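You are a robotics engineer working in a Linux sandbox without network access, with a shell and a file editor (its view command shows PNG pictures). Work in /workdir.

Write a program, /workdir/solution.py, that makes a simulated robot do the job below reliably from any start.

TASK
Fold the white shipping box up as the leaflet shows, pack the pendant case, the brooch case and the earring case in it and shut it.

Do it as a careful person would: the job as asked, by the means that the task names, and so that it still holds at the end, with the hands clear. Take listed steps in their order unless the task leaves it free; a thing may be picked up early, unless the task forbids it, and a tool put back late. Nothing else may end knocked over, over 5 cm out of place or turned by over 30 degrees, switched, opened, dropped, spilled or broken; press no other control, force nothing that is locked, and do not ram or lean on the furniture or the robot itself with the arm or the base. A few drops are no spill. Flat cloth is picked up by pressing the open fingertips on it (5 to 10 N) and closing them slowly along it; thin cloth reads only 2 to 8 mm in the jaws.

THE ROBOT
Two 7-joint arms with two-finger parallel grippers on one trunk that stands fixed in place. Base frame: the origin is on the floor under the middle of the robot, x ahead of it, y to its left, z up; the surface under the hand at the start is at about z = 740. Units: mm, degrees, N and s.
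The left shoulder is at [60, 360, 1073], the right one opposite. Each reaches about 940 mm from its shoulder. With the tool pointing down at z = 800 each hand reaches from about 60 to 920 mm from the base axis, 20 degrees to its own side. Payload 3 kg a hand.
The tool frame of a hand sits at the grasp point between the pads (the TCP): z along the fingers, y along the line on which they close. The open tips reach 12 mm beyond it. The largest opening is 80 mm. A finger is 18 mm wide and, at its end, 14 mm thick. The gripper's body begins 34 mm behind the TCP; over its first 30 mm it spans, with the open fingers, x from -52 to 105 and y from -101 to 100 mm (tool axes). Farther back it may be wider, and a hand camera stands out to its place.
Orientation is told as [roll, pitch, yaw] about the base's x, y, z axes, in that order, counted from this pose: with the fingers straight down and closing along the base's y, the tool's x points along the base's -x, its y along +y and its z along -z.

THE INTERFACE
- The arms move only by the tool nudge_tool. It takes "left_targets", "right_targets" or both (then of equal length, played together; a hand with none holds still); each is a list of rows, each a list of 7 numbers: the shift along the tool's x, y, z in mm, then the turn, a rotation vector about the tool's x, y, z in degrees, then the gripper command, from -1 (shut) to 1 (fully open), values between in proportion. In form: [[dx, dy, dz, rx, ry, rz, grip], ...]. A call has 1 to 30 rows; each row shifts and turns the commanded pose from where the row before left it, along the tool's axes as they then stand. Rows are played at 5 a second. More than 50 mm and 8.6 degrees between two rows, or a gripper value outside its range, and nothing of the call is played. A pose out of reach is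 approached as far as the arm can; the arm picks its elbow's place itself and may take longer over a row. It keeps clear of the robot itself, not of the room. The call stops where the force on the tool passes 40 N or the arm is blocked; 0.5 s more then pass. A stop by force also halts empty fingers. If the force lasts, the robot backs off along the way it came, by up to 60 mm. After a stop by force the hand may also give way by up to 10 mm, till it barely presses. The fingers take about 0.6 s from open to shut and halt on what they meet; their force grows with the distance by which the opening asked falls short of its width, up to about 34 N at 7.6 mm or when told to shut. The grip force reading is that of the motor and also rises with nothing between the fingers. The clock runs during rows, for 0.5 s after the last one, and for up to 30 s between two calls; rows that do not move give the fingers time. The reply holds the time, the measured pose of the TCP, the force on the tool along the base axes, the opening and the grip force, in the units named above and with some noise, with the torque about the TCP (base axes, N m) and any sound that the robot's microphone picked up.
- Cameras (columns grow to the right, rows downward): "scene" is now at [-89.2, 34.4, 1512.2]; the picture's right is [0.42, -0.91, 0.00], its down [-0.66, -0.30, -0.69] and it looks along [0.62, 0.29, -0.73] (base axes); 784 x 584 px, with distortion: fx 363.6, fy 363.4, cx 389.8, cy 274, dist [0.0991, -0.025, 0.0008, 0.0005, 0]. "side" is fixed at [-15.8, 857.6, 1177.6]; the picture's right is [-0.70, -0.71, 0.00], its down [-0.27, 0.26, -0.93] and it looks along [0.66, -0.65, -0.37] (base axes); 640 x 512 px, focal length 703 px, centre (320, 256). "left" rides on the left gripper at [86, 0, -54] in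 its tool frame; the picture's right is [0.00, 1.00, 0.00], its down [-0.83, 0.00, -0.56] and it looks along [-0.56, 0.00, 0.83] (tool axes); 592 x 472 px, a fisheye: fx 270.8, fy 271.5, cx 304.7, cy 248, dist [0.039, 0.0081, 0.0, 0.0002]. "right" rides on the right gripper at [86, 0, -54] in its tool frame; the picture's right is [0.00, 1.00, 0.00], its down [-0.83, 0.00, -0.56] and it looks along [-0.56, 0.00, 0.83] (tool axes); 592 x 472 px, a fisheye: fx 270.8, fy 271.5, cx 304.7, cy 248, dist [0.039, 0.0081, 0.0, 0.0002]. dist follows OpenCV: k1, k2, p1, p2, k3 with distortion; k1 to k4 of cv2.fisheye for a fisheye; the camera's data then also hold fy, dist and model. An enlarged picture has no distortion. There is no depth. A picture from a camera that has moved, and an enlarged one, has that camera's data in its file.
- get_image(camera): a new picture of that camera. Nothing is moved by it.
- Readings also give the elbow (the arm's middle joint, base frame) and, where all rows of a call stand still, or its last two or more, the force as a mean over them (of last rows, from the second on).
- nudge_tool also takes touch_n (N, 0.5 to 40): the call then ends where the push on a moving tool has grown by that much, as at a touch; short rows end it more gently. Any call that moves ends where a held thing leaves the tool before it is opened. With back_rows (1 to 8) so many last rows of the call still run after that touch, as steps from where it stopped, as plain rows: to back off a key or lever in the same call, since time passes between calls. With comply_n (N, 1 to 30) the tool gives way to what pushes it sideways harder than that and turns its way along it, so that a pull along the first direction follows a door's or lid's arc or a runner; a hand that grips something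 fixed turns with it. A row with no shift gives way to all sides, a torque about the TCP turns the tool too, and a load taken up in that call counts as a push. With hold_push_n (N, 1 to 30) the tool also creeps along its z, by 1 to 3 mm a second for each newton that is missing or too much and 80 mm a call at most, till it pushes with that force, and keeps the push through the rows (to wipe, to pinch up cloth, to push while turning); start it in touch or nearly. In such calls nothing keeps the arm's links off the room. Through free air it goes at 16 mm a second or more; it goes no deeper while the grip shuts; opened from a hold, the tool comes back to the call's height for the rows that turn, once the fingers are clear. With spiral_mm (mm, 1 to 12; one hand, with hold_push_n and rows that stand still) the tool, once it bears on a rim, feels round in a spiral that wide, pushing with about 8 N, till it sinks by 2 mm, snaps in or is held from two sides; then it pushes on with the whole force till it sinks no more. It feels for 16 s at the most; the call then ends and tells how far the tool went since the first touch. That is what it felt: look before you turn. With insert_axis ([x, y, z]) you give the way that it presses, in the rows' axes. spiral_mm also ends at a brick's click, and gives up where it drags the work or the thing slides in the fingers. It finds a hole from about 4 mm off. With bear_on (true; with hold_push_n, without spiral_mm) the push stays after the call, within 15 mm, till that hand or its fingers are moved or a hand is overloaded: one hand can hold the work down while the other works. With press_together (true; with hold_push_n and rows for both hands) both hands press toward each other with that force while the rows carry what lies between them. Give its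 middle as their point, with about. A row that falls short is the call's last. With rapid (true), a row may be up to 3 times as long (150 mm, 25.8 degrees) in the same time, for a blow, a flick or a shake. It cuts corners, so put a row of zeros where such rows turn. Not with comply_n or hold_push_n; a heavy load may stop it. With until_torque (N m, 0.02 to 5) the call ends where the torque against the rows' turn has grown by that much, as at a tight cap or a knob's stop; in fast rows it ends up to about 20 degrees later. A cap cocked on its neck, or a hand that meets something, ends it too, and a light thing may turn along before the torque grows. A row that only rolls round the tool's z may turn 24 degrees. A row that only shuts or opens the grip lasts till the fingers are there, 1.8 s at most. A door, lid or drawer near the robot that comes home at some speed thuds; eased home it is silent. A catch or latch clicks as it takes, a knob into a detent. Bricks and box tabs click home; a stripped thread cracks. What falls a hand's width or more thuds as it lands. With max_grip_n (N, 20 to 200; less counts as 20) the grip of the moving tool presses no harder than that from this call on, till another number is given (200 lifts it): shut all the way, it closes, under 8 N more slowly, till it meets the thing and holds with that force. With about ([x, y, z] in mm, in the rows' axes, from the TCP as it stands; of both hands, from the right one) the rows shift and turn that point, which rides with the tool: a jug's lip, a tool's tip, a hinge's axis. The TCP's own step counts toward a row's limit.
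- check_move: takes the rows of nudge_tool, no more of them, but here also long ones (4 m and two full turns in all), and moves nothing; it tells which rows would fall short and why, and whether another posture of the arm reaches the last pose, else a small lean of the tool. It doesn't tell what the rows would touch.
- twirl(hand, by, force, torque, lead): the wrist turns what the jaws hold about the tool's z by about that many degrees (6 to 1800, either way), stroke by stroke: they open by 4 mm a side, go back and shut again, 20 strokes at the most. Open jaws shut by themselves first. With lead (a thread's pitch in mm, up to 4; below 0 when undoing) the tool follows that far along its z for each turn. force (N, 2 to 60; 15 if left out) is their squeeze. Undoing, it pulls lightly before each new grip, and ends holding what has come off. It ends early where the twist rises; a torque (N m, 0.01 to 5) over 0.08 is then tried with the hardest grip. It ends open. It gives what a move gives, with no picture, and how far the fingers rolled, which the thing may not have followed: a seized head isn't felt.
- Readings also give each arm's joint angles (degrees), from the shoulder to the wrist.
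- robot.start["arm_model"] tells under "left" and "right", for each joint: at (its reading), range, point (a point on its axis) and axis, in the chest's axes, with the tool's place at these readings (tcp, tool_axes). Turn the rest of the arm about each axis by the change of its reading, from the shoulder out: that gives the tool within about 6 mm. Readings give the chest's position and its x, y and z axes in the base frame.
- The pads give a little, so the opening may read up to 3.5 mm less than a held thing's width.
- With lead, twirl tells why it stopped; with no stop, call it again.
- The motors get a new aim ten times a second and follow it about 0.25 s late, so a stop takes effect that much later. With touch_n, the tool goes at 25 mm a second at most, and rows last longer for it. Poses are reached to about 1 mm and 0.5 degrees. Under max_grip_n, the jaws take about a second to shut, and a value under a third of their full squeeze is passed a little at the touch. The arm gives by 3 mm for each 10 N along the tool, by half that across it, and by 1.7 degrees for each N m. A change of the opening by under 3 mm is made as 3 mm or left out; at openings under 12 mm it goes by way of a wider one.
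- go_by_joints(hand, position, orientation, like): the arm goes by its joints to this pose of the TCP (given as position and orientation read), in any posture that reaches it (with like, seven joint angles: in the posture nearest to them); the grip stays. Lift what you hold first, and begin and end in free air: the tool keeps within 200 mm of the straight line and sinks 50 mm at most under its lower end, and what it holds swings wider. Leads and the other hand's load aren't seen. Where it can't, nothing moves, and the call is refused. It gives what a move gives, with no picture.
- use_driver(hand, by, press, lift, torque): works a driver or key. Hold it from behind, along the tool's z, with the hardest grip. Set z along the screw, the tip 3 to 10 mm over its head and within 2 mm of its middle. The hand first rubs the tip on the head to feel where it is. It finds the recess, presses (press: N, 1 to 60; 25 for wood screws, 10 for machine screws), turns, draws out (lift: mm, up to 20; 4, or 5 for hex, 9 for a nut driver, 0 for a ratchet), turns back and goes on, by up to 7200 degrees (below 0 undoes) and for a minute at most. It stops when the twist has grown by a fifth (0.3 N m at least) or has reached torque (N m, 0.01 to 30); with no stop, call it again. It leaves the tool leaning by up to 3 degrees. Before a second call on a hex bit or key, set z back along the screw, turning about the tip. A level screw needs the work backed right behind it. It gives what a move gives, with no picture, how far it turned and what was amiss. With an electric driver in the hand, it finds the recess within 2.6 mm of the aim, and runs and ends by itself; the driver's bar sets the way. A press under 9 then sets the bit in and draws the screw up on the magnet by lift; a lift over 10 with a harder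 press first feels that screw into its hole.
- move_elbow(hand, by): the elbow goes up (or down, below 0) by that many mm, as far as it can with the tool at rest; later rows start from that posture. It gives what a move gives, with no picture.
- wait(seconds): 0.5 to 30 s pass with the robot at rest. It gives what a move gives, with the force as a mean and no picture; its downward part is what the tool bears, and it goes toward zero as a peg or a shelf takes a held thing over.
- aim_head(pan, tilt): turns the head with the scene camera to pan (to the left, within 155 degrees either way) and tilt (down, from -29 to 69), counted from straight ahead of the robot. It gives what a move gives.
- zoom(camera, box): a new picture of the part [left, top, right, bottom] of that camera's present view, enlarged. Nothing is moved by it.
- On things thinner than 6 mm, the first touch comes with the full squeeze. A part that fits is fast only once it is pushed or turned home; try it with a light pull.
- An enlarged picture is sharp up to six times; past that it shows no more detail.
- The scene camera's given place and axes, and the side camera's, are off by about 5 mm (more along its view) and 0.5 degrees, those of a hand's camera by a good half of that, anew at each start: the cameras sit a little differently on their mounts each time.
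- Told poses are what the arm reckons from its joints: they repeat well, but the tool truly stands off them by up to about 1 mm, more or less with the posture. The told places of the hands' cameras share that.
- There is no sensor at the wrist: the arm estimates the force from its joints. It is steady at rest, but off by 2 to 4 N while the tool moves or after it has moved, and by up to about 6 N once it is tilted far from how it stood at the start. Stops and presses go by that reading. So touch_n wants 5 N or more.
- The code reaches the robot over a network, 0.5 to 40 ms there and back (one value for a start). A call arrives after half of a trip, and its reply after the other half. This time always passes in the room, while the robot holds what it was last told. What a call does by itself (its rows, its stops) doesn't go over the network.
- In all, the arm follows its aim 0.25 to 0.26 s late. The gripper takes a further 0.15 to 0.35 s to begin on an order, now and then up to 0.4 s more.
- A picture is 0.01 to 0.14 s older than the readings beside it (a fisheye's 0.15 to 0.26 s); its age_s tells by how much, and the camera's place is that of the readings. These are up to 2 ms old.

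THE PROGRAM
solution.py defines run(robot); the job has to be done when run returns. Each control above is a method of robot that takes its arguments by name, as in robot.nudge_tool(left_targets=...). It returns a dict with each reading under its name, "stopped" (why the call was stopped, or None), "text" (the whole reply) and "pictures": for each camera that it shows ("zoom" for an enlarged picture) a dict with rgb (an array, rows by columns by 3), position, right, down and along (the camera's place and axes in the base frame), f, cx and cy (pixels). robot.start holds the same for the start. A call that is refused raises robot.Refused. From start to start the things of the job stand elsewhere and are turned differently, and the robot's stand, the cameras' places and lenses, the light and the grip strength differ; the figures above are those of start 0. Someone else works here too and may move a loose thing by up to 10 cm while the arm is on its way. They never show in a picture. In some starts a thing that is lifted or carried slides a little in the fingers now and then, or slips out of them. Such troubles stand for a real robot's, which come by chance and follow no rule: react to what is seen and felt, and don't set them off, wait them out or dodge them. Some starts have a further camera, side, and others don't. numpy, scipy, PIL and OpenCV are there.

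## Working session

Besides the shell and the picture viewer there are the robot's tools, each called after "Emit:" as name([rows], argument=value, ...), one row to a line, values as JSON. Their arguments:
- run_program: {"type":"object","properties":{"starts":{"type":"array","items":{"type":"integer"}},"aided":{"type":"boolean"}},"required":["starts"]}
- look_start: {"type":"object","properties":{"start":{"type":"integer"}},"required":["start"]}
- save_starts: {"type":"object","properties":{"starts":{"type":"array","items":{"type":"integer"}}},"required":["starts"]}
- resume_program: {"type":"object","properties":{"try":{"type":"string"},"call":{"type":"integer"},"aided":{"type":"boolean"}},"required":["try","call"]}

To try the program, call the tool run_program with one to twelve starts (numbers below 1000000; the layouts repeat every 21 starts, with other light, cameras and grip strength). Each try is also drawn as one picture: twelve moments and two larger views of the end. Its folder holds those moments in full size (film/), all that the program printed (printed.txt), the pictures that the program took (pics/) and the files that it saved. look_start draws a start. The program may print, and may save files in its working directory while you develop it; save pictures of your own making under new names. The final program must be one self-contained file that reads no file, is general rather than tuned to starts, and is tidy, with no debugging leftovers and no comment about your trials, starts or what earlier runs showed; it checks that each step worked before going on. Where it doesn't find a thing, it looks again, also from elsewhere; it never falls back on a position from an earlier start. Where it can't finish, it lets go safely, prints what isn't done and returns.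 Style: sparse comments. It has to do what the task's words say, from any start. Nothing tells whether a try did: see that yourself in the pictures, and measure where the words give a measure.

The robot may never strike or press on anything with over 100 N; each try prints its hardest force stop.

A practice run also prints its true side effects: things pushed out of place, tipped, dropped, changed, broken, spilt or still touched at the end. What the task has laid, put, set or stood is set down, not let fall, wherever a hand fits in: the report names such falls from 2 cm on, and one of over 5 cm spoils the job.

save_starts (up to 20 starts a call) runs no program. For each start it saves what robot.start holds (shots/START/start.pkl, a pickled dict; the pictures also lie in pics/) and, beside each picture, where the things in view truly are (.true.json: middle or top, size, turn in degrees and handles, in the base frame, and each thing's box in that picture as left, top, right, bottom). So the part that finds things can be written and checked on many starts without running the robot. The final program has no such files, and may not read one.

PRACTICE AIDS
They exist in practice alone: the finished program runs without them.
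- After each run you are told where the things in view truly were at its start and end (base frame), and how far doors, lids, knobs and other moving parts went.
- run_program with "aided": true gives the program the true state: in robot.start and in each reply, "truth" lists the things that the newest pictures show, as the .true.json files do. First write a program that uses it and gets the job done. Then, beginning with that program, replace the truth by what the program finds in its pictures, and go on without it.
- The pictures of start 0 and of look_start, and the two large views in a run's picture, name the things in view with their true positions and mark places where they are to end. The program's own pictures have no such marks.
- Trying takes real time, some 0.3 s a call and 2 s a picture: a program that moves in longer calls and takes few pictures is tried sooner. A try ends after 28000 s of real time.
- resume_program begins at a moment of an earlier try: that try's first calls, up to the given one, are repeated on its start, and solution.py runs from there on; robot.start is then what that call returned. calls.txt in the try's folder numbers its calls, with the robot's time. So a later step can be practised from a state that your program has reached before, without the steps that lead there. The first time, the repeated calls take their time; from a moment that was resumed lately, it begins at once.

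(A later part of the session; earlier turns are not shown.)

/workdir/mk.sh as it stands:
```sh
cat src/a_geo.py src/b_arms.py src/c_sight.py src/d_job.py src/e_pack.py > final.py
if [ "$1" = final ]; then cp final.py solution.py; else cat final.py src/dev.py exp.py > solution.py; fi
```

```bash
cd /workdir; sed -n 1,300p src/d_job.py
```

```text
WORK = vec(500, 40)         # where both hands reach all round the blank
TRAY = vec(500, 115)        # where the right arm has room behind the lid
CLEAR = {'left': vec(450, 400, 1000), 'right': vec(450, -250, 1000)}
YAW_MIDDLE = {'left': -65, 'right': 65}
HOLD = 26


def lowest(R, width):
    """How far the lowest corner of the fingertips lies under the TCP."""
    return max(-(R @ vec(x, y, TIP))[2] for x in (-8, 8) for y in (-width / 2 - 15, width / 2 + 15))


def by_point(p, R, point, width):
    """The pose that brings a point of the tool to p."""
    return Pose(vec(*p) - R @ vec(*point), R, width)


class Bench(Arms):
    """Moves and looks in the frame of the box."""

    def __init__(self, robot):
        super().__init__(robot)
        self.box = Box(*WORK, TABLE, 0)
        self.mounts = {hand: np.zeros(6) for hand in HANDS}
        self.calibrated = False

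    def together(self, paths, **options):
        def in_base(p=None, R=None, width=None):
            return Pose(None if p is None else self.box.to_base(p), None if R is None else self.box.axes @ R, width)
        return self.play({h: [in_base(*pose) for pose in poses] for h, poses in paths.items()}, **options)

    def move(self, hand, *poses, **options):
        return self.together({hand: poses}, **options)

    def at(self, hand):
        return self.box.to_box(self.aim[hand].p)

    def give(self, hand):
        """How far the hand is pushed off its aim."""
        return self.box.axes.T @ (self.pose(hand).p - self.aim[hand].p)

    def grip(self, hand, width, **options):
        self.move(hand, Pose(None, None, width), settle=3, **options)

    def rise(self, hand, z=130):
        p = self.at(hand)
        if p[2] < z - 3:
            self.move(hand, Pose((p[0], p[1], z)), free=True)

    def over(self, hand, p, yaw, lean=0, width=None, z=130):
        """Up, across and round to above p, the way that keeps the wrist in its range."""
        self.rise(hand, min(z, 130))
        self.tuck_elbow(hand)
        R = self.box.axes.T @ self.aim[hand].R
        now = np.degrees(np.arctan2(-R[0, 1] - R[1, 0], R[1, 1] - R[0, 0]))
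        now = YAW_MIDDLE[hand] + wrap(now - YAW_MIDDLE[hand])
        goal = vec(p[0], p[1], z)
        if abs(now - yaw) > 100:
            self.move(hand, Pose((self.at(hand) + goal) / 2, attitude((now + yaw) / 2)), step=45, angle=8)
            self.tuck_elbow(hand)
        self.move(hand, Pose(goal, attitude(yaw, lean), width), step=45, angle=8, free=True)
        self.tuck_elbow(hand)

    def park(self, hand):
        self.over(hand, self.box.to_box(CLEAR[hand]), 0, width=80, z=240)

    def bear_down(self, hand, pose, push):
        """Lowers a hand to a pose in which it touches, and leaves it pressing there."""
        self.move(hand, pose._replace(p=pose.p + 6 * UP), settle=1, free=True)
        self.move(hand, Pose(pose.p - push / STIFFNESS * UP), step=2.5, settle=1)
        short = push / STIFFNESS - self.give(hand)[2]
        if short > 6:
            raise Trouble('the holding hand met nothing')
        if abs(short) > 1.2:
            self.move(hand, Pose(self.at(hand) - short * UP), step=2.5, settle=1)
        self.pressing[hand] = self.aim[hand]

    def hold(self, hand, u, v, lean, width=80, push=HOLD):
        """Holds a flat panel down, with the fingers side by side along u."""
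        R = attitude(90, lean)
        self.over(hand, (u, v), 90, lean, width)
        self.observe()
        self.bear_down(hand, Pose(vec(u, v, 2 * CARD + lowest(R, width)), R, width), push)

    def view(self, camera):
        self.shot = self.robot.get_image(camera=camera)
        return View(self.shot['pictures'][camera], camera, {h: self.pose(h) for h in HANDS}, self.mounts.get(camera, np.zeros(6)))

    def views(self):
        self.wait(0.5)
        return [self.view(h) for h in HANDS]

    def spread_hands(self, yaw=0, apart=150, z=190):
        self.together({h: [Pose(vec(-10, k * apart, z), attitude(-k * yaw))] for h, k in zip(HANDS, (1, -1))},
                      step=45, angle=8, free=True)

    def look_poses(self, yaw=0, apart=150):
        self.spread_hands(yaw, apart)
        return self.views()

    def observe(self, *unknown, parts=NAMES, views=None):
        """Updates the box from the hands' cameras; these creases may stand at any angle. Gives their angles."""
        views = views or self.views()
        box = search_creases(views, self.box, unknown)
        loose = [n for n in parts if n in unknown or abs(box.angles.get(n, 0)) > 3]
        box = refine(views, box, loose, parts, (6, 4, 3, 2.5))
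        found, shown = support(views, box, parts)
        if found < 0.3 * shown or found < 40:
            raise Trouble('the box is not where it was')
        self.box = box
        return [box.angles[name] for name in unknown]

    def look_views(self):
        for hand, v in (('right', -230), ('left', 170)):
            self.rise(hand, 240 if hand == 'right' else 130)
            self.over(hand, (-10, v), 0, z=240)
        return self.views()

    def look(self, *unknown):
        """Observes the box with both hands high above it."""
        return self.observe(*unknown, views=self.look_views())

    def fix(self, views):
        """Observes the box where its place is known only roughly."""
        shifts = [vec(x, y, 0, 0) for x in (-16, 0, 16) for y in (-16, 0, 16)]
        fits = [refine(views, self.box.but(shift=s), reaches=(12, 8, 5)) for s in shifts]
        self.box = max(fits, key=lambda box: merit(views, box, reach=4))
        if not self.calibrated:
            self.box = refine(views, self.box, mounts=self.mounts, reaches=(6, 4, 3))
        self.observe(views=views)

    def expect(self, angles):
        self.box = self.box.but(angles)

    def find_box(self):
        """Looks for the box from the head, then fixes it from above."""
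        for hand in HANDS:
            self.park(hand)
        for pan, tilt in ((15, 45), (0, 50), (30, 40)):
            self.robot.aim_head(pan=pan, tilt=tilt)
            scene = self.view('scene')
            box = refine([scene], search_box(scene, self.box, WORK + (70, 0)))
            found, shown = support([scene], box)
            if found > 0.4 * shown > 25:
                self.box = box
                return self.fix(self.look_poses())
        raise Trouble('the box is not in sight')

    def calibrate(self):
        """Views from three sides tell the blank's place and how the cameras sit on the hands."""
        views = self.look_poses() + self.look_poses(90, 190) + self.look_poses(180, 160)
        self.box = refine(views, self.box, mounts=self.mounts, reaches=(10, 7, 5, 3, 2.5, 2))
        self.spread_hands(90, 190)
        found, shown = support(views, self.box)
        if found < 0.7 * shown:
            raise Trouble('the views of the blank disagree')
        self.calibrated = True

    def off(self, place, most):
        return np.linalg.norm(self.box.place[:2] - place) > most or abs(self.box.place[3]) > most / 2.5

    def drag(self):
        """Slides the blank under light fingertips toward the work place."""
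        spots = {'left': vec(0, 95, 2 * CARD + TIP), 'right': vec(0, -185, 2 * CARD + TIP)}
        way = vec(*(WORK - self.box.place[:2]), 0, -self.box.place[3])
        goal = self.box.but(shift=way + np.clip(0.3 * way, -45, 45))
        self.together({h: [Pose(p + 8 * UP, attitude(0), 80)] for h, p in spots.items()}, settle=1, free=True)
        self.together({h: [Pose(p - 3.5 * UP)] for h, p in spots.items()}, step=2, settle=2)
        level = np.mean([self.give(h)[2] for h in HANDS]) - 3.5
        self.play({h: [Pose(goal.to_base(p + (level - 3.5) * UP), goal.axes @ attitude(0))] for h, p in spots.items()},
                  step=10, angle=2, settle=2)
        z = np.mean([self.pose(h).p[2] for h in HANDS]) - 2 * CARD - TIP + 0.3
        self.play({h: [Pose(self.aim[h].p + 20 * UP)] for h in HANDS}, step=5)
        self.box = Box(*WORK, z, 0, self.box.angles)
        self.fix(self.look_poses())

    def place_blank(self, most):
        for _ in range(4):
            if not self.off(WORK, most):
                return
            self.drag()
        raise Trouble('the blank does not come to the work place')


class Edge:
    """A flap that lies flat, worked by the back of an upright shut finger."""

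    def __init__(self, name, along, length, yaw):
        self.name, self.length, self.yaw = name, length, yaw
        self.out = vec(*PANELS[name].out, 0)
        self.hinge = self.out * (self.out[:2] @ PANELS[name].hinge) + along * (1 - np.abs(self.out)) * (1, 1, 0)

    def finger(self, r, z):
        """The pose with the finger's back r beyond the crease and its tip at height z."""
        return Pose(self.hinge + self.out * (r + FINGER) + UP * (z + TIP))

    def angle_under(self, p):
        """The flap's angle when it is pushed past upright by a hand at p."""
        return np.degrees(np.arctan2(p[2] - TIP - CARD, (p - self.hinge) @ self.out - FINGER))

    def pushing(self, angle):
        """Up to upright the finger's back bears on the flap's edge, from there on its tip on the flap's face."""
        r = self.length - 7.5
        if angle > 90:
            return self.finger(r * cos(angle) + CARD * sin(angle), CARD + r * sin(angle) - CARD * cos(angle))
        rub = np.interp(angle, (40, 70), (2.5, 0))
        return self.finger(self.length * cos(angle) + CARD * sin(angle) - rub, np.clip(self.length * sin(angle) - 9, 2, r + CARD))


class Folder(Bench):
    """The steps of the leaflet. A crease keeps about 0.6 of the angle at which it has been held."""

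    def start_flap(self, hand, edge, top=48, dwell=2):
        """Breaks a crease: the fingertip feels for the cut edge, presses on it and takes it up by friction."""
        length = edge.length
        self.over(hand, edge.finger(length + 8, 0).p, edge.yaw, width=0)
        self.move(hand, edge.finger(length + 6, 7), settle=1, free=True)
        self.move(hand, edge.finger(length + 6, 0.2), step=1.5)
        for r in np.arange(length, length - 9, -2):
            self.move(hand, edge.finger(r, 0.2), step=1.5, settle=1)
            give = self.give(hand) @ edge.out
            if give > 1.6:
                break
        else:
            raise Trouble(f'the edge of the {edge.name} was not felt')
        slip = r + give - length
        self.move(hand, *[edge.finger(slip + (length - 3.6) * cos(t), 0.2 + (length - 2) * sin(t))
                          for t in np.arange(0, top + 1, 4)], step=5, settle=2)
        self.wait(dwell)
        self.move(hand, edge.finger(length + 6, length * sin(top)), edge.finger(length + 6, 7), step=8, free=True)

    def bend(self, hand, edge, now, top, dwell=8, firm=False):
        """Pushes a started flap from the angle now on to top; firm makes up for the give of the arm."""
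        length, now = edge.length, min(now, 88)
        start = edge.finger(length + 6, max(7, length * sin(now) - 9))
        if np.linalg.norm(self.at(hand) - start.p) > 8:
            self.over(hand, start.p, edge.yaw, width=0)
            self.move(hand, start, settle=1, free=True)
        self.move(hand, *[edge.pushing(t) for t in (*np.arange(now - 3, top, 5), top)], step=5, settle=1)
        for aim in range(int(top) + 4, 174, 4) if firm else ():
            if edge.angle_under(self.at(hand) + self.give(hand)) > top or self.give(hand)[2] * STIFFNESS > 20:
                break
            self.move(hand, edge.pushing(aim), step=1.5, settle=2)
        self.wait(dwell)
        self.move(hand, *[edge.pushing(t) for t in np.arange(top, 90, -12)], edge.finger(length + 6, length - 5), step=10)
        self.rise(hand, 110)

    def raise_sides(self):
        for k, side in ((-1, 'near side'), (1, 'far side')):
            if self.box.angles[side] > 30:
                continue
            self.over('right', (k * 60, -150), 90, width=0)
            self.hold('left', -k * 12, 25, -42)
            edge = Edge(side, -25, 47.5, 90)
            self.observe()
            self.start_flap('right', edge)
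            self.bend('right', edge, 22, 88, 5)
            self.rise('left', 60)
            if self.observe(side)[0] < 30:
                raise Trouble(f'the {side} did not come up')

    def crease_sides(self):
        self.over('right', (100, -100), 90, width=0)
        self.hold('left', 0, 150, -35)
        self.observe()
        for side in ('far side', 'near side'):
            for top in (144, 152):
                if self.box.angles[side] < 81:
                    self.bend('right', Edge(side, 0, 47.5, 90), self.box.angles[side], top, firm=True)
                    self.expect(dict(zip(family(side), (87, -15, -15))))
                    self.observe(*family(side))
            if self.box.angles[side] < 76:
                raise Trouble(f'the {side} does not stay up')

    def fold_ear(self, hand, k, m, top):
        """Turns in the ear of side k (-1 near, 1 far) at end m (-1 back, 1 front) with a finger's narrow side.

        The finger rises on the way, which lifts the ear's tip over the slot in the base.
        """
        yaw = 0 if k < 0 else -180 * m

        def pushing(t, gap=0):
            along, across = vec(-k * sin(t), m * cos(t), 0), vec(k * cos(t), m * sin(t), 0)
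            axis = vec(k * 97.5, m * 68, TIP + np.interp(t, (40, 80, 105, 140), (10, 15, 15, 11)))
            return Pose(axis + 47 * along + (10.5 + gap) * across, attitude(yaw + k * m * max(t, 0)), 0)

        name = f"{'near' if k < 0 else 'far'} {'back' if m < 0 else 'front'} ear"
        start = min(self.box.angles[name] - 12, 45)
        self.over(hand, pushing(start, 12).p, yaw + k * m * max(start, 0), width=0)
        self.move(hand, pushing(start, 12), settle=1, free=True)
        self.move(hand, pushing(start, 4), *[pushing(t) for t in np.linspace(start, top, 28)], step=9, angle=8.4, settle=1)
        self.wait(8)
        self.move(hand, *[pushing(t) for t in np.linspace(top, 65, 10)[1:]], step=12, angle=8.4)
        self.rise(hand)
        self.expect({name: 0.58 * top})
        self.observe(name)

    def fold_ears(self, hand, m, tops, least):
```

```bash
cd /workdir; sed -n 300,560p src/d_job.py
```

```text
    def fold_ears(self, hand, m, tops, least):
        end = 'back' if m < 0 else 'front'
        for k, side in ((-1, 'near'), (1, 'far')):
            name = f'{side} {end} ear'
            self.observe(name)
            for top in tops:
                if self.box.angles[name] < least:
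                    self.fold_ear(hand, k, m, top)
            if self.box.angles[name] < least - 10:
                raise Trouble(f'the {name} does not stay in')

    def fold_back_ears(self):
        """These go in past square, or their tips would pin the back wall down."""
        if 'left' not in self.pressing:
            self.over('right', (0, -150), 90, width=0)
            self.hold('left', 0, 150, -35)
        self.fold_ears('right', -1, (158, 168), 86)

    def fold_front_ears(self):
        self.over('right', (0, -200), 90, z=150)
        self.over('left', (-60, 190), 0, z=150)
        self.hold('right', 0, -160, 20)
        self.fold_ears('left', 1, (141, 152), 72)

    def raise_front(self):
        """Lifts the wall's free end, gets a slanted finger under it and stands the wall up."""
        if self.box.angles['front'] > 35:
            return
        self.over('left', (0, 200), 0, width=0)
        self.hold('right', 0, -48, 0, 50, 28)
        self.observe()
        if self.box.angles['rim'] + self.box.angles['inner'] < 15:
            self.start_flap('left', Edge('rim', 0, 52.7, 0), 62, 5)
            self.rise('left', 90)
            self.expect({'rim': 23, 'inner': 4})
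            if self.observe('rim')[0] + self.box.angles['inner'] < 15:
                raise Trouble('the front wall was not started')
        R = attitude(90, -45)

        def under(v, z):
            return by_point((0, v, z), R, (9, 0, TIP), 0)

        def lifting(t):
            r = np.interp(t, (25, 65), (86, 61))
            return under(72 + r * cos(t), CARD + r * sin(t))

        self.over('left', under(178, 0).p, 90, -45, 0, z=100)
        self.move('left', under(178, 14), settle=1, free=True)
        self.move('left', under(161, 14), *[lifting(t) for t in np.arange(12, 101, 4)], step=6, settle=1)
        self.wait(8)
        self.move('left', *[lifting(t) for t in (90, 75, 60)], under(135, 55), under(160, 80), step=12)
        self.over('left', (0, 170), 0, z=150)
        self.expect({'front': 52, 'rim': 26})
        if self.observe('front')[0] < 35:
            raise Trouble('the front wall did not come up')

    def square_sides(self):
        """Sides that lean out hold the ears too high for the wall's top to pass over them."""
        self.over('left', (-100, 150), -90, width=0, z=150)
        self.hold('right', 0, -160, 20)
        self.observe()
        for side in ('near side', 'far side'):
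            self.bend('left', Edge(side, -15, 47.5, -90), 82, 96, 3)
            self.expect({side: 89})

    def roll_front(self):
        """Rolls the wall over the ears with one finger's back, then swings its inner half down between the jaws."""
        def corner(p, width, tilt=0, outer=False):
            return by_point(p, attitude(0, -tilt), (0, -width / 2 - FINGER * outer, TIP), width)

        def on_inner(wall, bend, r, share):
            def way(t):
                return vec(0, cos(t), sin(t))
            return (vec(0, 72, CARD) + 48 * way(wall) + 6 * way(wall + bend * share) + r * way(wall + bend)
                    + CARD * way(wall + bend - 90))

        def tucking(bend):
            p = vec(0, 65 - 38 * sin(bend) + CARD * cos(bend), 48 + 38 * cos(bend) + CARD * sin(bend))
            tilt = np.interp(bend, (105, 155), (15, -8))
            return corner(p, (75 - p[1]) / cos(tilt), tilt)

        self.over('left', (0, 170), 0, width=60, z=150)
        self.hold('right', 0, -98, 20)
        self.observe()
        if self.box.angles['front'] < 80:
            least = min(self.box.angles['rim'] + self.box.angles['inner'] + 12, 82)
            way = [corner(on_inner(a, max(b, least), 33, 0.9), 60, outer=True)
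                   for a, b in ((52, 45), (65, 45), (78, 46), (88, 50), (90, 60))]
            way += [corner(on_inner(90, max(b, least), 38, 1), width, tilt, True)
                    for b, width, tilt in ((66, 56, 4), (74, 50, 8), (82, 47, 12))]
            self.move('left', *[corner((0, 128, z), 60, outer=True) for z in (95, 78)], settle=1, free=True)
            self.move('left', *way, corner((0, 29, 50), 47, 15), step=5)
        else:
            self.move('left', corner((0, 29, 110), 47, 15), free=True)
            self.move('left', corner((0, 29, 50), 47, 15), step=5)
        self.move('left', *[tucking(b) for b in (100, 110, 120, 130, 140, 150, 156)], step=2.5)
        self.expect({'front': 90, 'rim': 80, 'inner': 99})

    def lock_front(self):
        """Pinches the double wall low down and rocks the jaws till both tabs click into the base."""
        def pinching(v, z, lean, width=0):
            return by_point((0, v, z), attitude(0, lean), (0, 0, TIP), width)

        if self.clicks >= 2:
            return
        if self.box.angles['front'] < 80:
            self.square_sides()
        self.roll_front()
        for pull in (70, 72, 74):
            self.move('left', pinching(62, 12, 8, 30), step=2.5, settle=1)
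            self.grip('left', 0)
            self.move('left', pinching(68, 12, 8), step=2.5, settle=1)
            for lean in (-3, 8, -5, 9, -7, 10):
                self.move('left', pinching(pull, 12, lean), step=2.5, angle=2.5, settle=2)
                if self.clicks >= 2:
                    self.move('left', pinching(68.5, 13, 0), step=2.5, angle=2.5)
                    return self.grip('left', 30)
            self.move('left', pinching(67, 13, 8), step=2.5)
            self.grip('left', 30)
        raise Trouble('the tabs did not click home')

    def grip_front(self):
        self.move('left', Pose((0, 68.5, 90), attitude(0), 34), free=True)
        self.move('left', Pose((0, 68.5, 42)), step=10, settle=1)
        self.grip('left', 0)
        if not 6 < self.pose('left').width < 13:
            raise Trouble('the front wall is not in the jaws')

    def draw_tray(self):
        """Draws the tray to its place by the front wall."""
        for _ in range(3):
            if not self.off(TRAY, 15):
                return
            self.look()
            self.grip_front()
            self.box = Box(*TRAY, self.box.place[2], 0, self.box.angles)
            self.move('left', Pose((0, 68.5, 42.5), attitude(0)), step=8, angle=2, settle=2)
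            self.grip('left', 34)
            self.fix(self.look_views())
        raise Trouble('the tray does not come to its place')

    def start_back(self):
        """Breaks the back wall's crease by tipping the tray up; lifting the lid might break the lid's crease instead."""
        def tipped(t):
            return Pose(vec(0, -72, CARD) + turn([t, 0, 0]) @ vec(0, 140.5, 42), attitude(0, t / 4))

        self.over('left', (0, 68.5), 0, width=34, z=150)
        self.hold('right', 0, -94, 30)
        self.observe()
        self.grip_front()
        self.move('left', *[tipped(t) for t in range(2, 21, 2)], step=5)
        self.wait(2)
        self.move('left', *[tipped(t) for t in range(18, -1, -2)], step=8, settle=1)
        self.grip('left', 34)
        self.rise('left')

    def hold_lid(self):
        self.hold('left', 0, -142, -42, push=28)
        self.expect({'back': 0, 'lid': 0})
        self.observe(parts=family('back'))

    def hold_rim(self, yaw=90):
        pose = by_point((0, 70, 51), attitude(yaw, -44), (-8 * sin(yaw), 0, TIP), 80)
        self.over('left', pose.p, yaw, -44, 80)
        self.observe()
        self.bear_down('left', pose, 22)

    def swing_back(self, entry, r, top, dwell):
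        """Gets a slanted finger under the lid's end and stands the back wall up with it."""
        R = attitude(-90, 45)

        def under(v, z):
            return by_point((0, v, z), R, (9, 0, TIP), 0)

        def lifting(t):
            return under(-72 - r * cos(t), CARD + r * sin(t))

        self.over('right', under(entry, 0).p, -90, 45, 0, z=110)
        self.hold_rim()
        self.move('right', under(entry, 14.5), settle=1, free=True)
        self.move('right', under(-77 - r, 14.5), lifting(7), lifting(12), step=6)
        self.move('right', *[lifting(t) for t in np.linspace(15, top, 30)], step=12)
        self.wait(dwell)
        self.move('right', *[lifting(t) for t in np.linspace(top, 35, 14)[1:]], under(-285, 110), step=18)

    def raise_back(self):
        """The flap is started first, so that a finger gets under the lid."""
        if self.box.angles['back'] > 20:
            return
        self.draw_tray()
        self.start_back()
        if self.box.angles['flap'] < 25:
            self.over('right', (-60, -304), 0, width=0)
            self.hold_lid()
            edge = Edge('flap', -58, 39, 0)
            self.start_flap('right', edge)
            self.bend('right', edge, 20, 70, 3)
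            if self.observe('flap', parts=family('back'))[0] < 25:
                raise Trouble('the flap did not come up')
            self.over('left', (0, 100), 0)
            self.expect({'back': 4})
        self.swing_back(-302, 198, 102, 0.5)
        self.rise('right', 230)
        self.over('right', (-60, -200), 0, z=230)
        self.expect({'back': 36})
        if self.observe('back', 'lid')[0] < 20:
            raise Trouble('the back wall did not come up')

    def lay_lid(self):
        """Lays the lid back on the table by a wing, where its creases can be worked."""
        def on_wing(t):
            return Pose(vec(-112, -72 - 125 * cos(t) + FINGER, 3 + 125 * sin(t) + TIP))

        if 'left' not in self.pressing:
            self.hold_rim()
        self.over('right', on_wing(55).p, 0, width=0, z=230)
        self.move('right', on_wing(55), free=True)
        self.move('right', *[on_wing(t) for t in np.arange(50, 1, -4)], step=10)
        self.wait(2)
        self.rise('right')
        self.rise('left')
        self.expect({'back': 9})
        self.observe('back', 'lid')

    def fold_tucks(self):
        """The wings have to lean in to pass the side walls; the flap has to spring out against the front wall."""
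        self.draw_tray()
        if self.box.angles['back'] > 18:
            self.lay_lid()
        self.over('right', (-140, -250), 90, width=0)
        self.hold_lid()
        tucks = ((Edge('near wing', -205, 39.7, 90), 162, 91), (Edge('far wing', -205, 39.7, 90), 162, 91),
                 (Edge('flap', -58, 39, 0), 112, 57))
        for edge, top, least in tucks:
            for _ in range(3):
                now = self.box.angles[edge.name]
                if now >= least:
                    break
                if now < 12:
                    self.start_flap('right', edge)
                elif now > least - 15:
                    top = min(top + (least + 3 - now) / 0.6, 174)
                self.bend('right', edge, max(now, 20), top)
                self.observe(edge.name, parts=family('back'))
            if self.box.angles[edge.name] < least - 3:
                raise Trouble(f'the {edge.name} does not stay folded')
        self.over('right', (0, -300), 0)
        self.over('left', (0, 100), 0, width=80)
        self.expect({'back': 10})
        self.observe('back')

    def stand_back(self):
        self.draw_tray()
        if self.box.angles['back'] < 35:
            self.swing_back(-290, 162, 100, 8)
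            self.expect({'back': 52})
            if self.look('back', 'lid')[0] < 35:
                raise Trouble('the back wall does not stay up')
```

```bash
cd /workdir; cat src/e_pack.py src/dev.py; cat rs.py; cat ed.py
```

```text
OVER_WALLS = 51 + CASE_HEIGHT + 8


class Job(Folder):
    """Packing and shutting, and the order of all steps."""

    def __init__(self, robot):
        super().__init__(robot)
        self.cases = {}
        self.packed = set()

    def slot(self, case):
        """The cases stand in a row that leaves room for the wings."""
        gap, before = 6, CASES[:CASES.index(case)]
        first = -(sum(c.width + gap for c in CASES) - gap) / 2
        return vec(first + sum(c.width + gap for c in before) + case.width / 2, -2, 2 * CARD + CASE_HEIGHT)

    def survey_cases(self, wanted):
        """Looks over the table from a few places till the wanted case is seen."""
        for spot in ((540, 400), (480, 130), (640, 520), (380, 400)):
            self.over('left', self.box.to_box(vec(*spot, 0)), 0, width=80, z=230)
            self.wait(0.5)
            view, z = self.view('left'), self.box.place[2] + CASE_HEIGHT + 4
            self.cases.pop(wanted, None)
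            for case in CASES:
                border = case_outline(view, case, vec(spot[0] + 50, spot[1], z), 300)
                if border is not None and case not in self.packed:
                    self.cases[case] = fit_case([(view.origin, border)], case, z)
            if wanted in self.cases:
                return
        raise Trouble(f'the {wanted.name} is not in sight')

    def sight(self, case, near, half=70):
        self.wait(0.5)
        view = self.view('left')
        border = case_outline(view, case, near, half)
        if border is None:
            raise Trouble(f'the {case.name} is not where it was')
        return view.origin, border

    def grip_yaw(self, case, place):
        """Of the two ways to grip a case, the one with more room for the fingers."""
        x, y, _, yaw = place
        obstacles = [square(*spot, other.width)[:, :2] for other, spot in self.cases.items()]
        for u, v, half in ((-97, 0, (2, 72)), (97, 0, (2, 72)), (0, 68.5, (97, 5)), (-70, -68, (28, 3)), (70, -68, (28, 3))):
            obstacles.append(np.array([self.box.to_base((u + i * half[0], v + j * half[1], 0))[:2] for i in (-1, 1) for j in (-1, 1)]))

        def room(way):
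            fingers = vec(*[(a, k * (case.width / 2 + b), 0) for a in (-9, 0, 9) for b in (6, 13, 20) for k in (-1, 1)])
            fingers = (fingers @ turn([0, 0, way]).T)[:, :2] + (x, y)
            return min(10, *(outside(fingers, corners).min() for corners in obstacles)) - abs(way) / 100

        way = wrap(yaw, 90)
        return max((way, way - 90), key=room) - self.box.place[3]

    def holds(self, case):
        return self.aim['left'].width < 1 and abs(self.pose('left').width - case.width) < 5

    def pick(self, case):
        if case not in self.cases:
            self.survey_cases(case)
        place, opening, sightings = self.cases.pop(case), case.width + 14, []
        for height, half in ((130, 130), (50, 55), (22, 55)):
            p = self.box.to_box(place[:3])
            self.over('left', p, self.grip_yaw(case, place), width=opening, z=p[2] + height)
            sightings.append(self.sight(case, place[:3], half))
            before, place = place, fit_case(sightings[-1:], case, place[2])
            if len(sightings) > 1 and np.linalg.norm(place[:2] - before[:2]) > 9:
                raise Trouble(f'the {case.name} has moved')
            place = fit_case(sightings, case, place[2])
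        p, yaw = self.box.to_box(place[:3]), self.grip_yaw(case, place)
        self.move('left', Pose(p + 20 * UP, attitude(yaw)), settle=1, free=True)
        if self.move('left', Pose(p + UP), step=5, settle=1, touch_n=9):
            raise Trouble(f'a finger met the {case.name}')
        self.move('left', Pose(None, None, 0), settle=6, max_grip_n=20)
        if not self.holds(case):
            self.grip('left', opening)
            raise Trouble(f'the {case.name} is not in the jaws')

    def carry(self, case):
        """Takes the case low to the box and lifts it just over the front wall."""
        slot, p = self.slot(case), self.at('left')
        way = [Pose(vec(p[0], p[1], 52))]
        if p[1] > 125:
            way += [Pose(vec(slot[0], 125, 52), attitude(0)), Pose(vec(slot[0], 120, OVER_WALLS))]
        else:
            way += [Pose(vec(p[0], p[1], OVER_WALLS), attitude(0))]
        self.move('left', *way, Pose(vec(slot[0], slot[1], OVER_WALLS)), step=25, carrying=True, free=True)

    def set_down(self, case):
        for _ in range(3):
            offset, twist = self.in_jaws(case)
            p = self.slot(case) - turn([0, 0, -twist]) @ offset
            self.move('left', Pose(vec(p[0], p[1], OVER_WALLS), attitude(-twist)), settle=1, carrying=True, free=True)
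            if not self.move('left', Pose(p + 6 * UP), step=5, carrying=True, touch_n=9) or self.at('left')[2] < p[2] + 10:
                break
            self.move('left', Pose(vec(p[0], p[1], OVER_WALLS), attitude(0)), step=10, settle=1, carrying=True, free=True)
        self.release()

    def pack(self, case):
        self.draw_tray()
        self.park('right')
        self.packed.discard(case)
        self.pick(case)
        self.observe()
        self.carry(case)
        self.set_down(case)
        if not self.in_slot(case):
            raise Trouble(f'the {case.name} does not lie in its place')
        self.packed.add(case)

    def shut(self):
        """The right hand brings the lid over and backs the box from behind while the left one tucks the flap in."""
        def on_lid(z, t, r, lean, width):
            R = attitude(0, lean)
            along, outward = vec(0, -cos(t), sin(t)), vec(0, -sin(t), -cos(t))
            sunk = min(0, FINGER * R[:, 1] @ outward)
            return by_point(vec(-20, -72, z) + r * along + (CARD - sunk) * outward, R, (0, width / 2, TIP), width)

        def rising(t):
            return on_lid(CARD, t, np.interp(t, (50, 88), (172, 122.7)), 50, np.interp(t, (55, 88), (0, 80)))

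        def falling(t, r=72.7):
            behind = np.degrees(np.arccos(np.clip((CARD - r * cos(t) - CARD * sin(t)) / 80, 0, 1)))
            return on_lid(49.5, t, r, min(behind, np.interp(t, (110, 159), (50, 30))), 80)

        def corner(v, z):
            return by_point((0, v, z), attitude(-90, -38), (-8, 0, TIP), 80)

        def on_flap(flap, gape, r):
            t = gape - flap
            return corner(-72 + 133 * cos(gape) + r * cos(t) - CARD * sin(t), 49.5 + 133 * sin(gape) + r * sin(t) + CARD * cos(t))

        self.stand_back()
        self.over('right', (-20, -285), 0, 50, 0)
        self.hold_rim(-90)
        start = min(self.box.angles['back'], 55) - 8
        self.move('right', rising(start), settle=1, free=True)
        self.move('right', *[rising(t) for t in np.arange(start, 89, 4)], step=10)
        self.move('right', *[falling(t) for t in range(95, 146, 5)], step=5, settle=1)
        self.move('left', Pose(self.at('left') + 10 * UP), step=5)
        self.move('left', corner(105, 85), step=10, free=True)
        self.move('right', *[falling(t) for t in (150, 155, 159.5)], step=5, settle=1)
        self.move('left', *[on_flap(f, 20.5, 30) for f in range(50, 106, 5)], step=4, settle=1)
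        for gape, r in ((18.5, 29), (16.5, 25), (14, 19)):
            self.together({'left': [on_flap(103, gape, r)], 'right': [falling(180 - gape)]}, step=2, settle=1)
        self.move('left', corner(75, 66), corner(110, 90), step=5)
        self.move('right', *[falling(t) for t in (172, 178, 182)], step=2, settle=2)
        self.wait(3)
        self.move('right', Pose(self.at('right') + (0, -2, 4)), step=2)
        self.move('right', Pose(self.at('right') + (0, -20, 60)), step=5)
        self.over('left', (0, 150), 0, z=150)
        self.over('right', (0, -150), 0, z=150)
        self.expect({'back': 90, 'lid': 90, 'flap': 90, 'near wing': 90, 'far wing': 90})
        if self.observe('lid')[0] + self.box.angles['back'] < 175:
            raise Trouble('the lid did not stay shut')

    def lay_out(self):
        self.find_box()
        self.drag()
        self.place_blank(9)
        self.calibrate()

    def steps(self):
        """Each step with the creases that it may leave at any angle."""
        sides = family('near side') + family('far side')
        return [('laying out the blank', self.lay_out, []),
                ('raising the sides', self.raise_sides, ['near side', 'far side']),
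                ('creasing the sides', self.crease_sides, sides),
                ('folding in the back ears', self.fold_back_ears, ['near back ear', 'far back ear']),
                ('folding in the front ears', self.fold_front_ears, ['near front ear', 'far front ear']),
                ('raising the front wall', self.raise_front, ['front', 'rim']),
                ('locking the front wall', self.lock_front, family('front')),
                ('raising the back wall', self.raise_back, ['back', 'flap']),
                ('folding the wings and the flap', self.fold_tucks, ['back', 'near wing', 'far wing', 'flap']),
                ('standing the back wall up', self.stand_back, ['back', 'lid']),
                *[(f'packing the {case.name}', partial(self.pack, case), []) for case in CASES],
                ('checking the packing', self.check_packing, []),
                ('shutting the lid', self.shut, ['back', 'lid'])]

    def back_off(self):
        """Takes the working hand out along its fingers, then the holding one straight up."""
        if any(self.holds(case) for case in CASES):
            self.release()
        for hand in sorted(HANDS, key=lambda h: h in self.pressing):
            _, R, width = self.pose(hand)
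            holding = hand in self.pressing
            if self.aim[hand].width < width - 3:
                self.grip(hand, min(width + 24, 80))
            if self.at(hand)[2] < 220:
                self.play({hand: [Pose(self.aim[hand].p + (14 * UP if holding else -40 * R[:, 2]))]}, step=5)
                self.rise(hand)

    def recover(self, creases):
        """Gets both hands clear and finds out how the box stands."""
        self.back_off()
        try:
            self.look(*creases)
        except Trouble:
            self.find_box()
            self.observe(*creases)
        if self.calibrated and self.box.angles['front'] < 20:
            self.place_blank(25)

    def attempt(self, name, step, creases):
        for count in range(6):
            try:
                if count:
                    self.recover(creases)
                step()
                return True
            except (Trouble, self.robot.Refused) as trouble:
                print(f'{name}: {trouble}')
        return False

    def in_jaws(self, case):
        """How the case is shifted and turned against the hand."""
        tcp = self.pose('left').p
        sighting = self.sight(case, tcp, 55)
        if not self.holds(case):
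            raise Trouble(f'the {case.name} slipped out')
        place = fit_case([sighting], case, tcp[2])
        return self.box.axes.T @ (place[:3] - tcp), wrap(place[3] - self.box.place[3], 90)

    def release(self):
        """Lowers a held case till it stands, and lets it go."""
        while self.give('left')[2] < 0.9 and self.at('left')[2] > 10:
            self.move('left', Pose(self.at('left') - 2 * UP), step=2, settle=1, carrying=True)
        self.grip('left', self.pose('left').width + 14)
        self.rise('left', 100)

    def in_slot(self, case):
        goal = self.box.to_base(self.slot(case))
        place = self.cases[case] = fit_case([self.sight(case, goal)], case, goal[2])
        miss = np.r_[self.box.to_box(place[:3]) - self.slot(case), wrap(place[3] - self.box.place[3], 90)]
        return np.all(np.abs(miss) < (4.5, 14, 11, 7))

    def check_packing(self):
        self.over('left', (25, 0), 0, width=80)
        for case in CASES:
            if not self.in_slot(case):
                self.pack(case)

    def finish(self):
        for part in (self.back_off, partial(self.park, 'left'), partial(self.park, 'right')):
            try:
                part()
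            except (Trouble, self.robot.Refused) as trouble:
                print(f'getting clear: {trouble}')


def run(robot):
    job = Job(robot)
    steps = job.steps()
    while steps and job.attempt(*steps[0]):
        steps.pop(0)
    job.finish()
    print('Not done: ' + ', '.join(step[0] for step in steps) if steps else 'The box is folded, packed and shut.')


# ---- development only ----
import time as _time
def say(*a): print(*a, file=open('out.txt', 'a'))
np.set_printoptions(precision=1, suppress=True, linewidth=200)
def _ab(n): return ''.join(w[0] for w in n.split()) if ' ' in n else n[:2]
_TRUE = {'front wall': 'front', 'wall top': 'rim', 'inner wall': 'inner', 'back wall': 'back', 'lid': 'lid', 'lid flap': 'flap'}
def _mine(n):
    n = n.replace('white shipping box', '').strip()
    return _TRUE.get(n) or n.replace('right', 'near').replace('left', 'far').replace('lid wing', 'wing')
class Spy:
    def __init__(s, robot): s._r = robot; s.start = robot.start; s.Refused = robot.Refused; s.n = 0; s.job = None; s.hard = None
    def __getattr__(s, name):
        f = getattr(s._r, name)
        def call(**k):
            r = f(**k); s.n += 1; j = s.job
            if 'left_position' in r:
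                import inspect
                who = [x.function for x in inspect.stack(0) if x.function not in ('call', 'play', 'move', 'together', 'do', 'run', '<module>', '_run_code', '_run_module_as_main')][:2]
                txt = ' '.join(f"{h[0].upper() if h + '_targets' in k else h[0]}{j.box.to_box(vec(*r[h + '_position']))}F{vec(*r[h + '_contact_force']).round()}w{r[h + '_grip_width']:.1f}g{r[h + '_grip_force']:.0f}" for h in HANDS)
                rows = max([len(v) for kk, v in k.items() if kk.endswith('targets')] or [0])
                open('joints.txt', 'a').write(f"{s.n} {r['t']:.1f} {r['left_joint angles']} {r['left_elbow']} {r['right_joint angles']} {r['right_elbow']}\n")
                heard = [x[:200] for x in r['text'].split('\n') if 'heard' in x or 'out of reach' in x or 'leant' in x]
                hard = [x for x in r['text'].split('\n') if 'hardest press' in x]
                if hard and hard != s.hard: s.hard = hard; print('  !!', r['t'], hard[0][-22:], (who or [''])[0])
                open('log.txt', 'a').write(re.sub(r' +', ' ', f"{s.n} {r['t']:.1f} {(who or ['run'])[0]}:{rows or name} {txt} {(r['stopped'] or '')[:75]} {' '.join(heard)}").replace('[ ', '[').replace('. ', ' ').replace('.]', ']') + '\n')
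            return r
        return call
class Dev(Job):
    def __init__(s, robot):
        robot = Spy(robot); robot.job = s
        super().__init__(robot); s.truth = {}; s.shown = {}; s.loud = False; s.npic = 0; s.cheat = 'truth' in robot.start
    def view(s, camera):
        v = super().view(camera)
        for t in s.shot.get('truth', []): s.truth[_mine(t['name'])] = t
        s.npic += 1
        return v
    def observe(s, *u, **k):
        s.truth = {} if not k.get('views') else s.truth
        before = s.box; views = k['views'] = k.get('views') or s.views()
        try:
            try: super().observe(*u, **k)
            except Trouble:
                print(f'  LOST o{s.npic}')
                if not s.cheat: raise
        finally:
            import pickle
            pickle.dump(([(v.picture, v.camera, {h: tuple(p) for h, p in v.hands.items()}, s.mounts[v.camera]) for v in views], before.place, before.angles, u, k.get('parts', NAMES), s.truth), open(f'obs{s.npic:03d}.pkl', 'wb'))
            T = s.truth; b = T.get('')
            f, n = support(views, s.box, k.get('parts', NAMES))
            f2, n2 = support(views, s.box, k.get('parts', NAMES), 3, True)
            err = b and s.box.place[[0, 1, 3]] - vec(*b['centre'][:2], wrap(b['yaw'] + 180))
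            ang = []
            for name, a in s.box.angles.items():
                t = T.get(name, {}).get('now')
                if name in u or (t is not None and abs(a - t) > 4.5 and abs(a - t - s.shown.get(name, 0)) > 3):
                    ang.append(f"{_ab(name)}={a:.0f}" + ('' if t is None else f"/{t:.0f}"))
                if t is not None: s.shown[name] = a - t
            say(f"  {s.reply['t']:.0f} o{s.npic} {s.box.place[[0, 1, 3]]} e{err} {f:.0f}/{n} s{f2 / max(n2, 1):.2f}/{n2}{'H' * bool(s.pressing)}", *ang)
        if s.cheat:
            if b and max(abs(err)) > 3.5 and not b['tilt']: s.box.place[[0, 1, 3]] -= err; print(f'  CHEAT place o{s.npic}', err)
            for name in s.box.angles:
                t = T.get(name, {}).get('now')
                if t is not None and abs(t - s.box.angles[name]) > 12 and name not in ('inner', 'rim') and name in k.get('parts', NAMES) and (name != 'back' or 'parts' not in k): print(f'  CHEAT o{s.npic} {name} {s.box.angles[name]:.0f}/{t:.0f}'); s.box.angles[name] = t; s.shown[name] = 0
        return [s.box.angles[n] for n in u]
    def sight(s, case, near, half=70):
        s.wait(0.5); s.truth = {}
        view = s.view('left'); border = case_outline(view, case, near, half); t = s.truth.get(case.name)
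        import pickle
        pickle.dump((view.picture, s.mounts['left'], case.name, near, half, t, tuple(s.pose('left'))), open(f'case{s.npic:03d}.pkl', 'wb'))
        if border is None: raise Trouble(f'the {case.name} is not where it was')
        x = fit_case([(view.origin, border)], case, near[2])
        say(f"  {s.reply['t']:.0f} c{s.npic} {case.name[:2]} {x} e{t and np.r_[x[:3] - t['centre'] - 10 * UP, wrap(x[3] - t['yaw'], 90)]} tilt{t and t['tilt']}")
        return view.origin, border
    def state(s):
        return (s.box.place.round(2).tolist(), {k: round(float(v), 1) for k, v in s.box.angles.items()}, {k: v.round(2).tolist() for k, v in s.mounts.items()})
    def restore(s, st, press=()):
        s.box = Box(*st[0], st[1]); s.mounts = {k: vec(*v) for k, v in st[2].items()}; s.calibrated = True
        for h, p in press: s.aim[h] = s.pressing[h] = s.aim[h]._replace(p=vec(*p))
    def true(s, tag, *names, cams=('scene', 'left')):
        s.truth = {}
        for c in cams: s.view(c)
        print('  #', f"{s.reply['t']:.0f}", tag, s.box.to_box(s.pose('left').p), s.force('left').round(), f"w{s.pose('left').width:.1f} g{s.reply['left_grip_force']:.0f}", 'CLICK' * s.reply['text'].count('click'), *[f"{_ab(n)}={t['now']:.1f}" for n, t in sorted(s.truth.items()) if any(x == n or x == 'side' and x in n for x in names) and 'now' in t])
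    def do(s, first=0, last=99, retry=False):
        for i, (name, step, creases) in list(enumerate(s.steps()))[first:last + 1]:
            say(f"== {i} {name} t={s.reply['t']:.1f}")
            open('states.txt', 'a').write(f"{i} {s.robot.n} {s.reply['t']:.1f} {s.state()!r} {[(h, p.p.round(1).tolist()) for h, p in s.pressing.items()]}\n")
            try:
                if retry:
                    if not s.attempt(name, step, creases): raise Trouble('gave up')
                else: step()
            except Trouble as e:
                print('TROUBLE', s.reply['t'], e); s.view('scene'); return
        open('states.txt', 'a').write(f"{i+1} {s.robot.n} {s.reply['t']:.1f} {s.state()!r} {[(h, p.p.round(1).tolist()) for h, p in s.pressing.items()]}\n")
# python3 rs.py RUN STEP 'body'  -> exp.py that restores the state at that step; prints the call to resume from
import sys, ast, re
run, step, body = sys.argv[1], int(sys.argv[2]), sys.argv[3]
line = [l for l in open(f'runs/{run}/states.txt') if l.startswith(f'{step} ')][-1]
_, n, t, rest = line.split(' ', 3)
i = rest.rindex(') [') + 1
calls = [l.split() for l in open(f'runs/{run}/calls.txt') if l[0].isdigit()]
call = [c[0] for c in calls if abs(float(c[1]) - float(t)) < 0.06][-1]
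open('exp.py', 'w').write(f"def run(robot):\n    j = Dev(robot)\n    j.restore({rest[:i]}, {rest[i:].strip()})\n" + ''.join('    ' + l + '\n' for l in body.split('\n')))
import os; os.system('sh mk.sh && python3 -c "import solution"'); print('resume', run, call)
import re,sys
def rep(path, name, new):
    """replace method/function `name` in path by text new (append if missing)"""
    s=open(path).read()
    ind=re.match(r' *',new.lstrip('\n')).group(0)
    m=re.search(r'^'+ind+r'def '+name+r'\(.*?(?=^ {0,%d}(?:def |class |[A-Za-z#])|\Z)'%len(ind),s,re.S|re.M)
    new=new.lstrip('\n')
    s = s[:m.start()]+new+s[m.end():] if m else s+new
    open(path,'w').write(s)
def put(path, text):
    ind=re.match(r' *',text.lstrip('\n')).group(0)
    for part in re.split(r'(?m)^(?='+ind+r'def )',text.lstrip('\n')):
        if part.strip(): rep(path, re.match(r' *def (\w+)',part).group(1), part)
if __name__=='__main__': put(sys.argv[1], sys.stdin.read())
```

```bash
cd /workdir; ls runs | tail -12; for s in 26 32; do echo == $s; cat runs/078_start$s/printed.txt | head -20; grep -n "lock_front\|roll_front" runs/078_start$s/log.txt | head -24; done
```

```text
072_start19
073_start19
074_start19
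075_start19
076_start19
077_start19
078_start23
078_start24
078_start26
078_start29
078_start32
078_start39
== 26
locking the front wall: stopped in row 2 (right hand): the force on the tool passed its limit at 47 N (the readings are from after the stop); the commanded pose is now the measured one
locking the front wall: stopped in row 4 (left hand): the force on the tool passed its limit at 44 N (the readings are from after the stop); the commanded pose is now the measured one
locking the front wall: stopped in row 4 (left hand): the force on the tool passed its limit at 45 N (the readings are from after the stop); the commanded pose is now the measured one
locking the front wall: stopped in row 4 (left hand): the force on the tool passed its limit at 44 N (the readings are from after the stop); the commanded pose is now the measured one
locking the front wall: stopped in row 30 (left hand): the force on the tool passed its limit at 40 N (the readings are from after the stop); the commanded pose is now the measured one
locking the front wall: stopped in row 4 (left hand): the force on the tool passed its limit at 46 N (the readings are from after the stop); the commanded pose is now the measured one
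TROUBLE 850.7 gave up
199:266 456.6 roll_front:4 L[0.5 171.1 90.7]F[-0 -0 -0]w59.8g0 r[0 -98.1 17.2]F[-4 -3 26]w79.9g0 
200:267 463.0 roll_front:29 L[-0.1 54.3 57.8]F[1 2 1]w46.3g0 r[0.1 -98.1 17.1]F[-4 -3 26]w79.9g0 
201:268 466.7 roll_front:16 L[0.9 59.9 31.9]F[1 4 7]w27.8g5 r[0.1 -98.1 17.2]F[-4 -2 25]w79.9g0 
202:269 468.4 lock_front:3 L[-0.1 59.3 25.5]F[3 2 2]w29.0g3 r[0.2 -98.1 17.2]F[-4 -3 26]w79.9g0 
241:318 541.2 roll_front:4 L[-0.3 172.2 89.8]F[1 -0 -2]w60.0g0 r[0.2 -97.1 17.2]F[-4 1 26]w80.0g0 
242:319 547.8 roll_front:30 L[1.5 61.4 65.3]F[-4 17 23]w48.1g4 r[1 -97.9 17 ]F[-2 -1 24]w80.0g1 
243:320 549.0 roll_front:15 L[2.6 61.9 65.2]F[1 2 1]w47.0g1 r[1.9 -98.8 17.3]F[3 0 2]w79.9g0 stopped in row 4 (left hand): the force on the tool passed its limit at 44 
280:367 617.2 roll_front:4 L[0.2 171.4 90.1]F[0 0 -2]w60.4g0 r[0.4 -98.1 17 ]F[-6 -1 28]w80.0g0 
281:368 623.8 roll_front:30 L[0.4 61.6 65.1]F[-10 16 24]w48.4g4 r[0.6 -98.2 17 ]F[-4 -2 27]w80.0g0 
282:369 625.0 roll_front:15 L[1.2 62.5 64.7]F[0 1 2]w47.5g1 r[1.9 -98.7 17.6]F[1 -2 6]w79.8g0 stopped in row 4 (left hand): the force on the tool passed its limit at 45 
319:416 693.3 roll_front:4 L[0.1 171.3 90.7]F[0 -1 -2]w59.8g0 r[0.4 -96.6 17.2]F[-6 -3 27]w79.9g0 
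320:417 699.9 roll_front:30 L[0.3 61.2 65.3]F[-7 18 24]w47.8g5 r[0.7 -96.7 17.2]F[-5 -3 26]w79.9g0 
321:418 701.1 roll_front:15 L[1.7 61.8 65.2]F[-1 2 3]w50.6g1 r[1.8 -97.3 17.6]F[3 -2 5]w79.9g0 stopped in row 4 (left hand): the force on the tool passed its limit at 44 
358:465 768.0 roll_front:4 L[0 171.7 90.5]F[0 -1 -2]w60.2g0 r[0.6 -97.9 17.1]F[-4 -2 24]w79.9g0 
359:466 774.8 roll_front:30 L[1.9 63.2 65 ]F[1 1 0]w47.3g0 r[1.4 -98.4 17.4]F[3 0 2]w80.0g0 stopped in row 30 (left hand): the force on the tool passed its limit at 40 
396:513 841.4 roll_front:4 L[-0.3 171.4 90.2]F[2 -0 -1]w60.0g0 r[-0.2 -96.8 16.8]F[-5 -0 26]w79.9g0 
397:514 847.9 roll_front:30 L[0.9 60.4 65.4]F[-8 17 24]w48.2g4 r[0.1 -97.1 16.8]F[-4 -3 25]w79.9g0 
398:515 849.2 roll_front:15 L[2.1 61.9 65.8]F[-2 4 6]w47.4g1 r[1 -97.4 17.4]F[0 -3 6]w79.8g0 stopped in row 4 (left hand): the force on the tool passed its limit at 46 
== 32
locking the front wall: stopped in row 4 (right hand): the force on the tool passed its limit at 111 N (the readings are from after the stop); the commanded pose is now the measured one
locking the front wall: stopped in row 4 (right hand): the force on the tool passed its limit at 43 N (the readings are from after the stop); the commanded pose is now the measured one
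locking the front wall: a pose is out of reach
locking the front wall: a pose is out of reach
locking the front wall: a pose is out of reach
locking the front wall: a pose is out of reach
TROUBLE 461.0 gave up
getting clear: a pose is out of reach
195:260 435.9 roll_front:4 L[-0.6 171.8 90.2]F[-1 0 0]w60.0g0 r[0.1 -98.2 15.8]F[-7 -2 22]w79.9g0 
196:261 442.2 roll_front:29 L[0.3 54.3 57.7]F[-1 3 4]w47.2g0 r[0.2 -98.2 15.8]F[-6 -2 22]w79.9g0 
197:262 445.7 roll_front:15 L[0.5 60.4 30.6]F[-2 3 7]w27.2g4 r[0.3 -98.2 15.8]F[-6 -2 22]w79.9g1 
198:263 447.5 lock_front:3 L[0.5 58.8 25.5]F[0 -1 3]w30.1g1 r[0.3 -98.2 15.8]F[-6 -2 22]w79.9g0 
```

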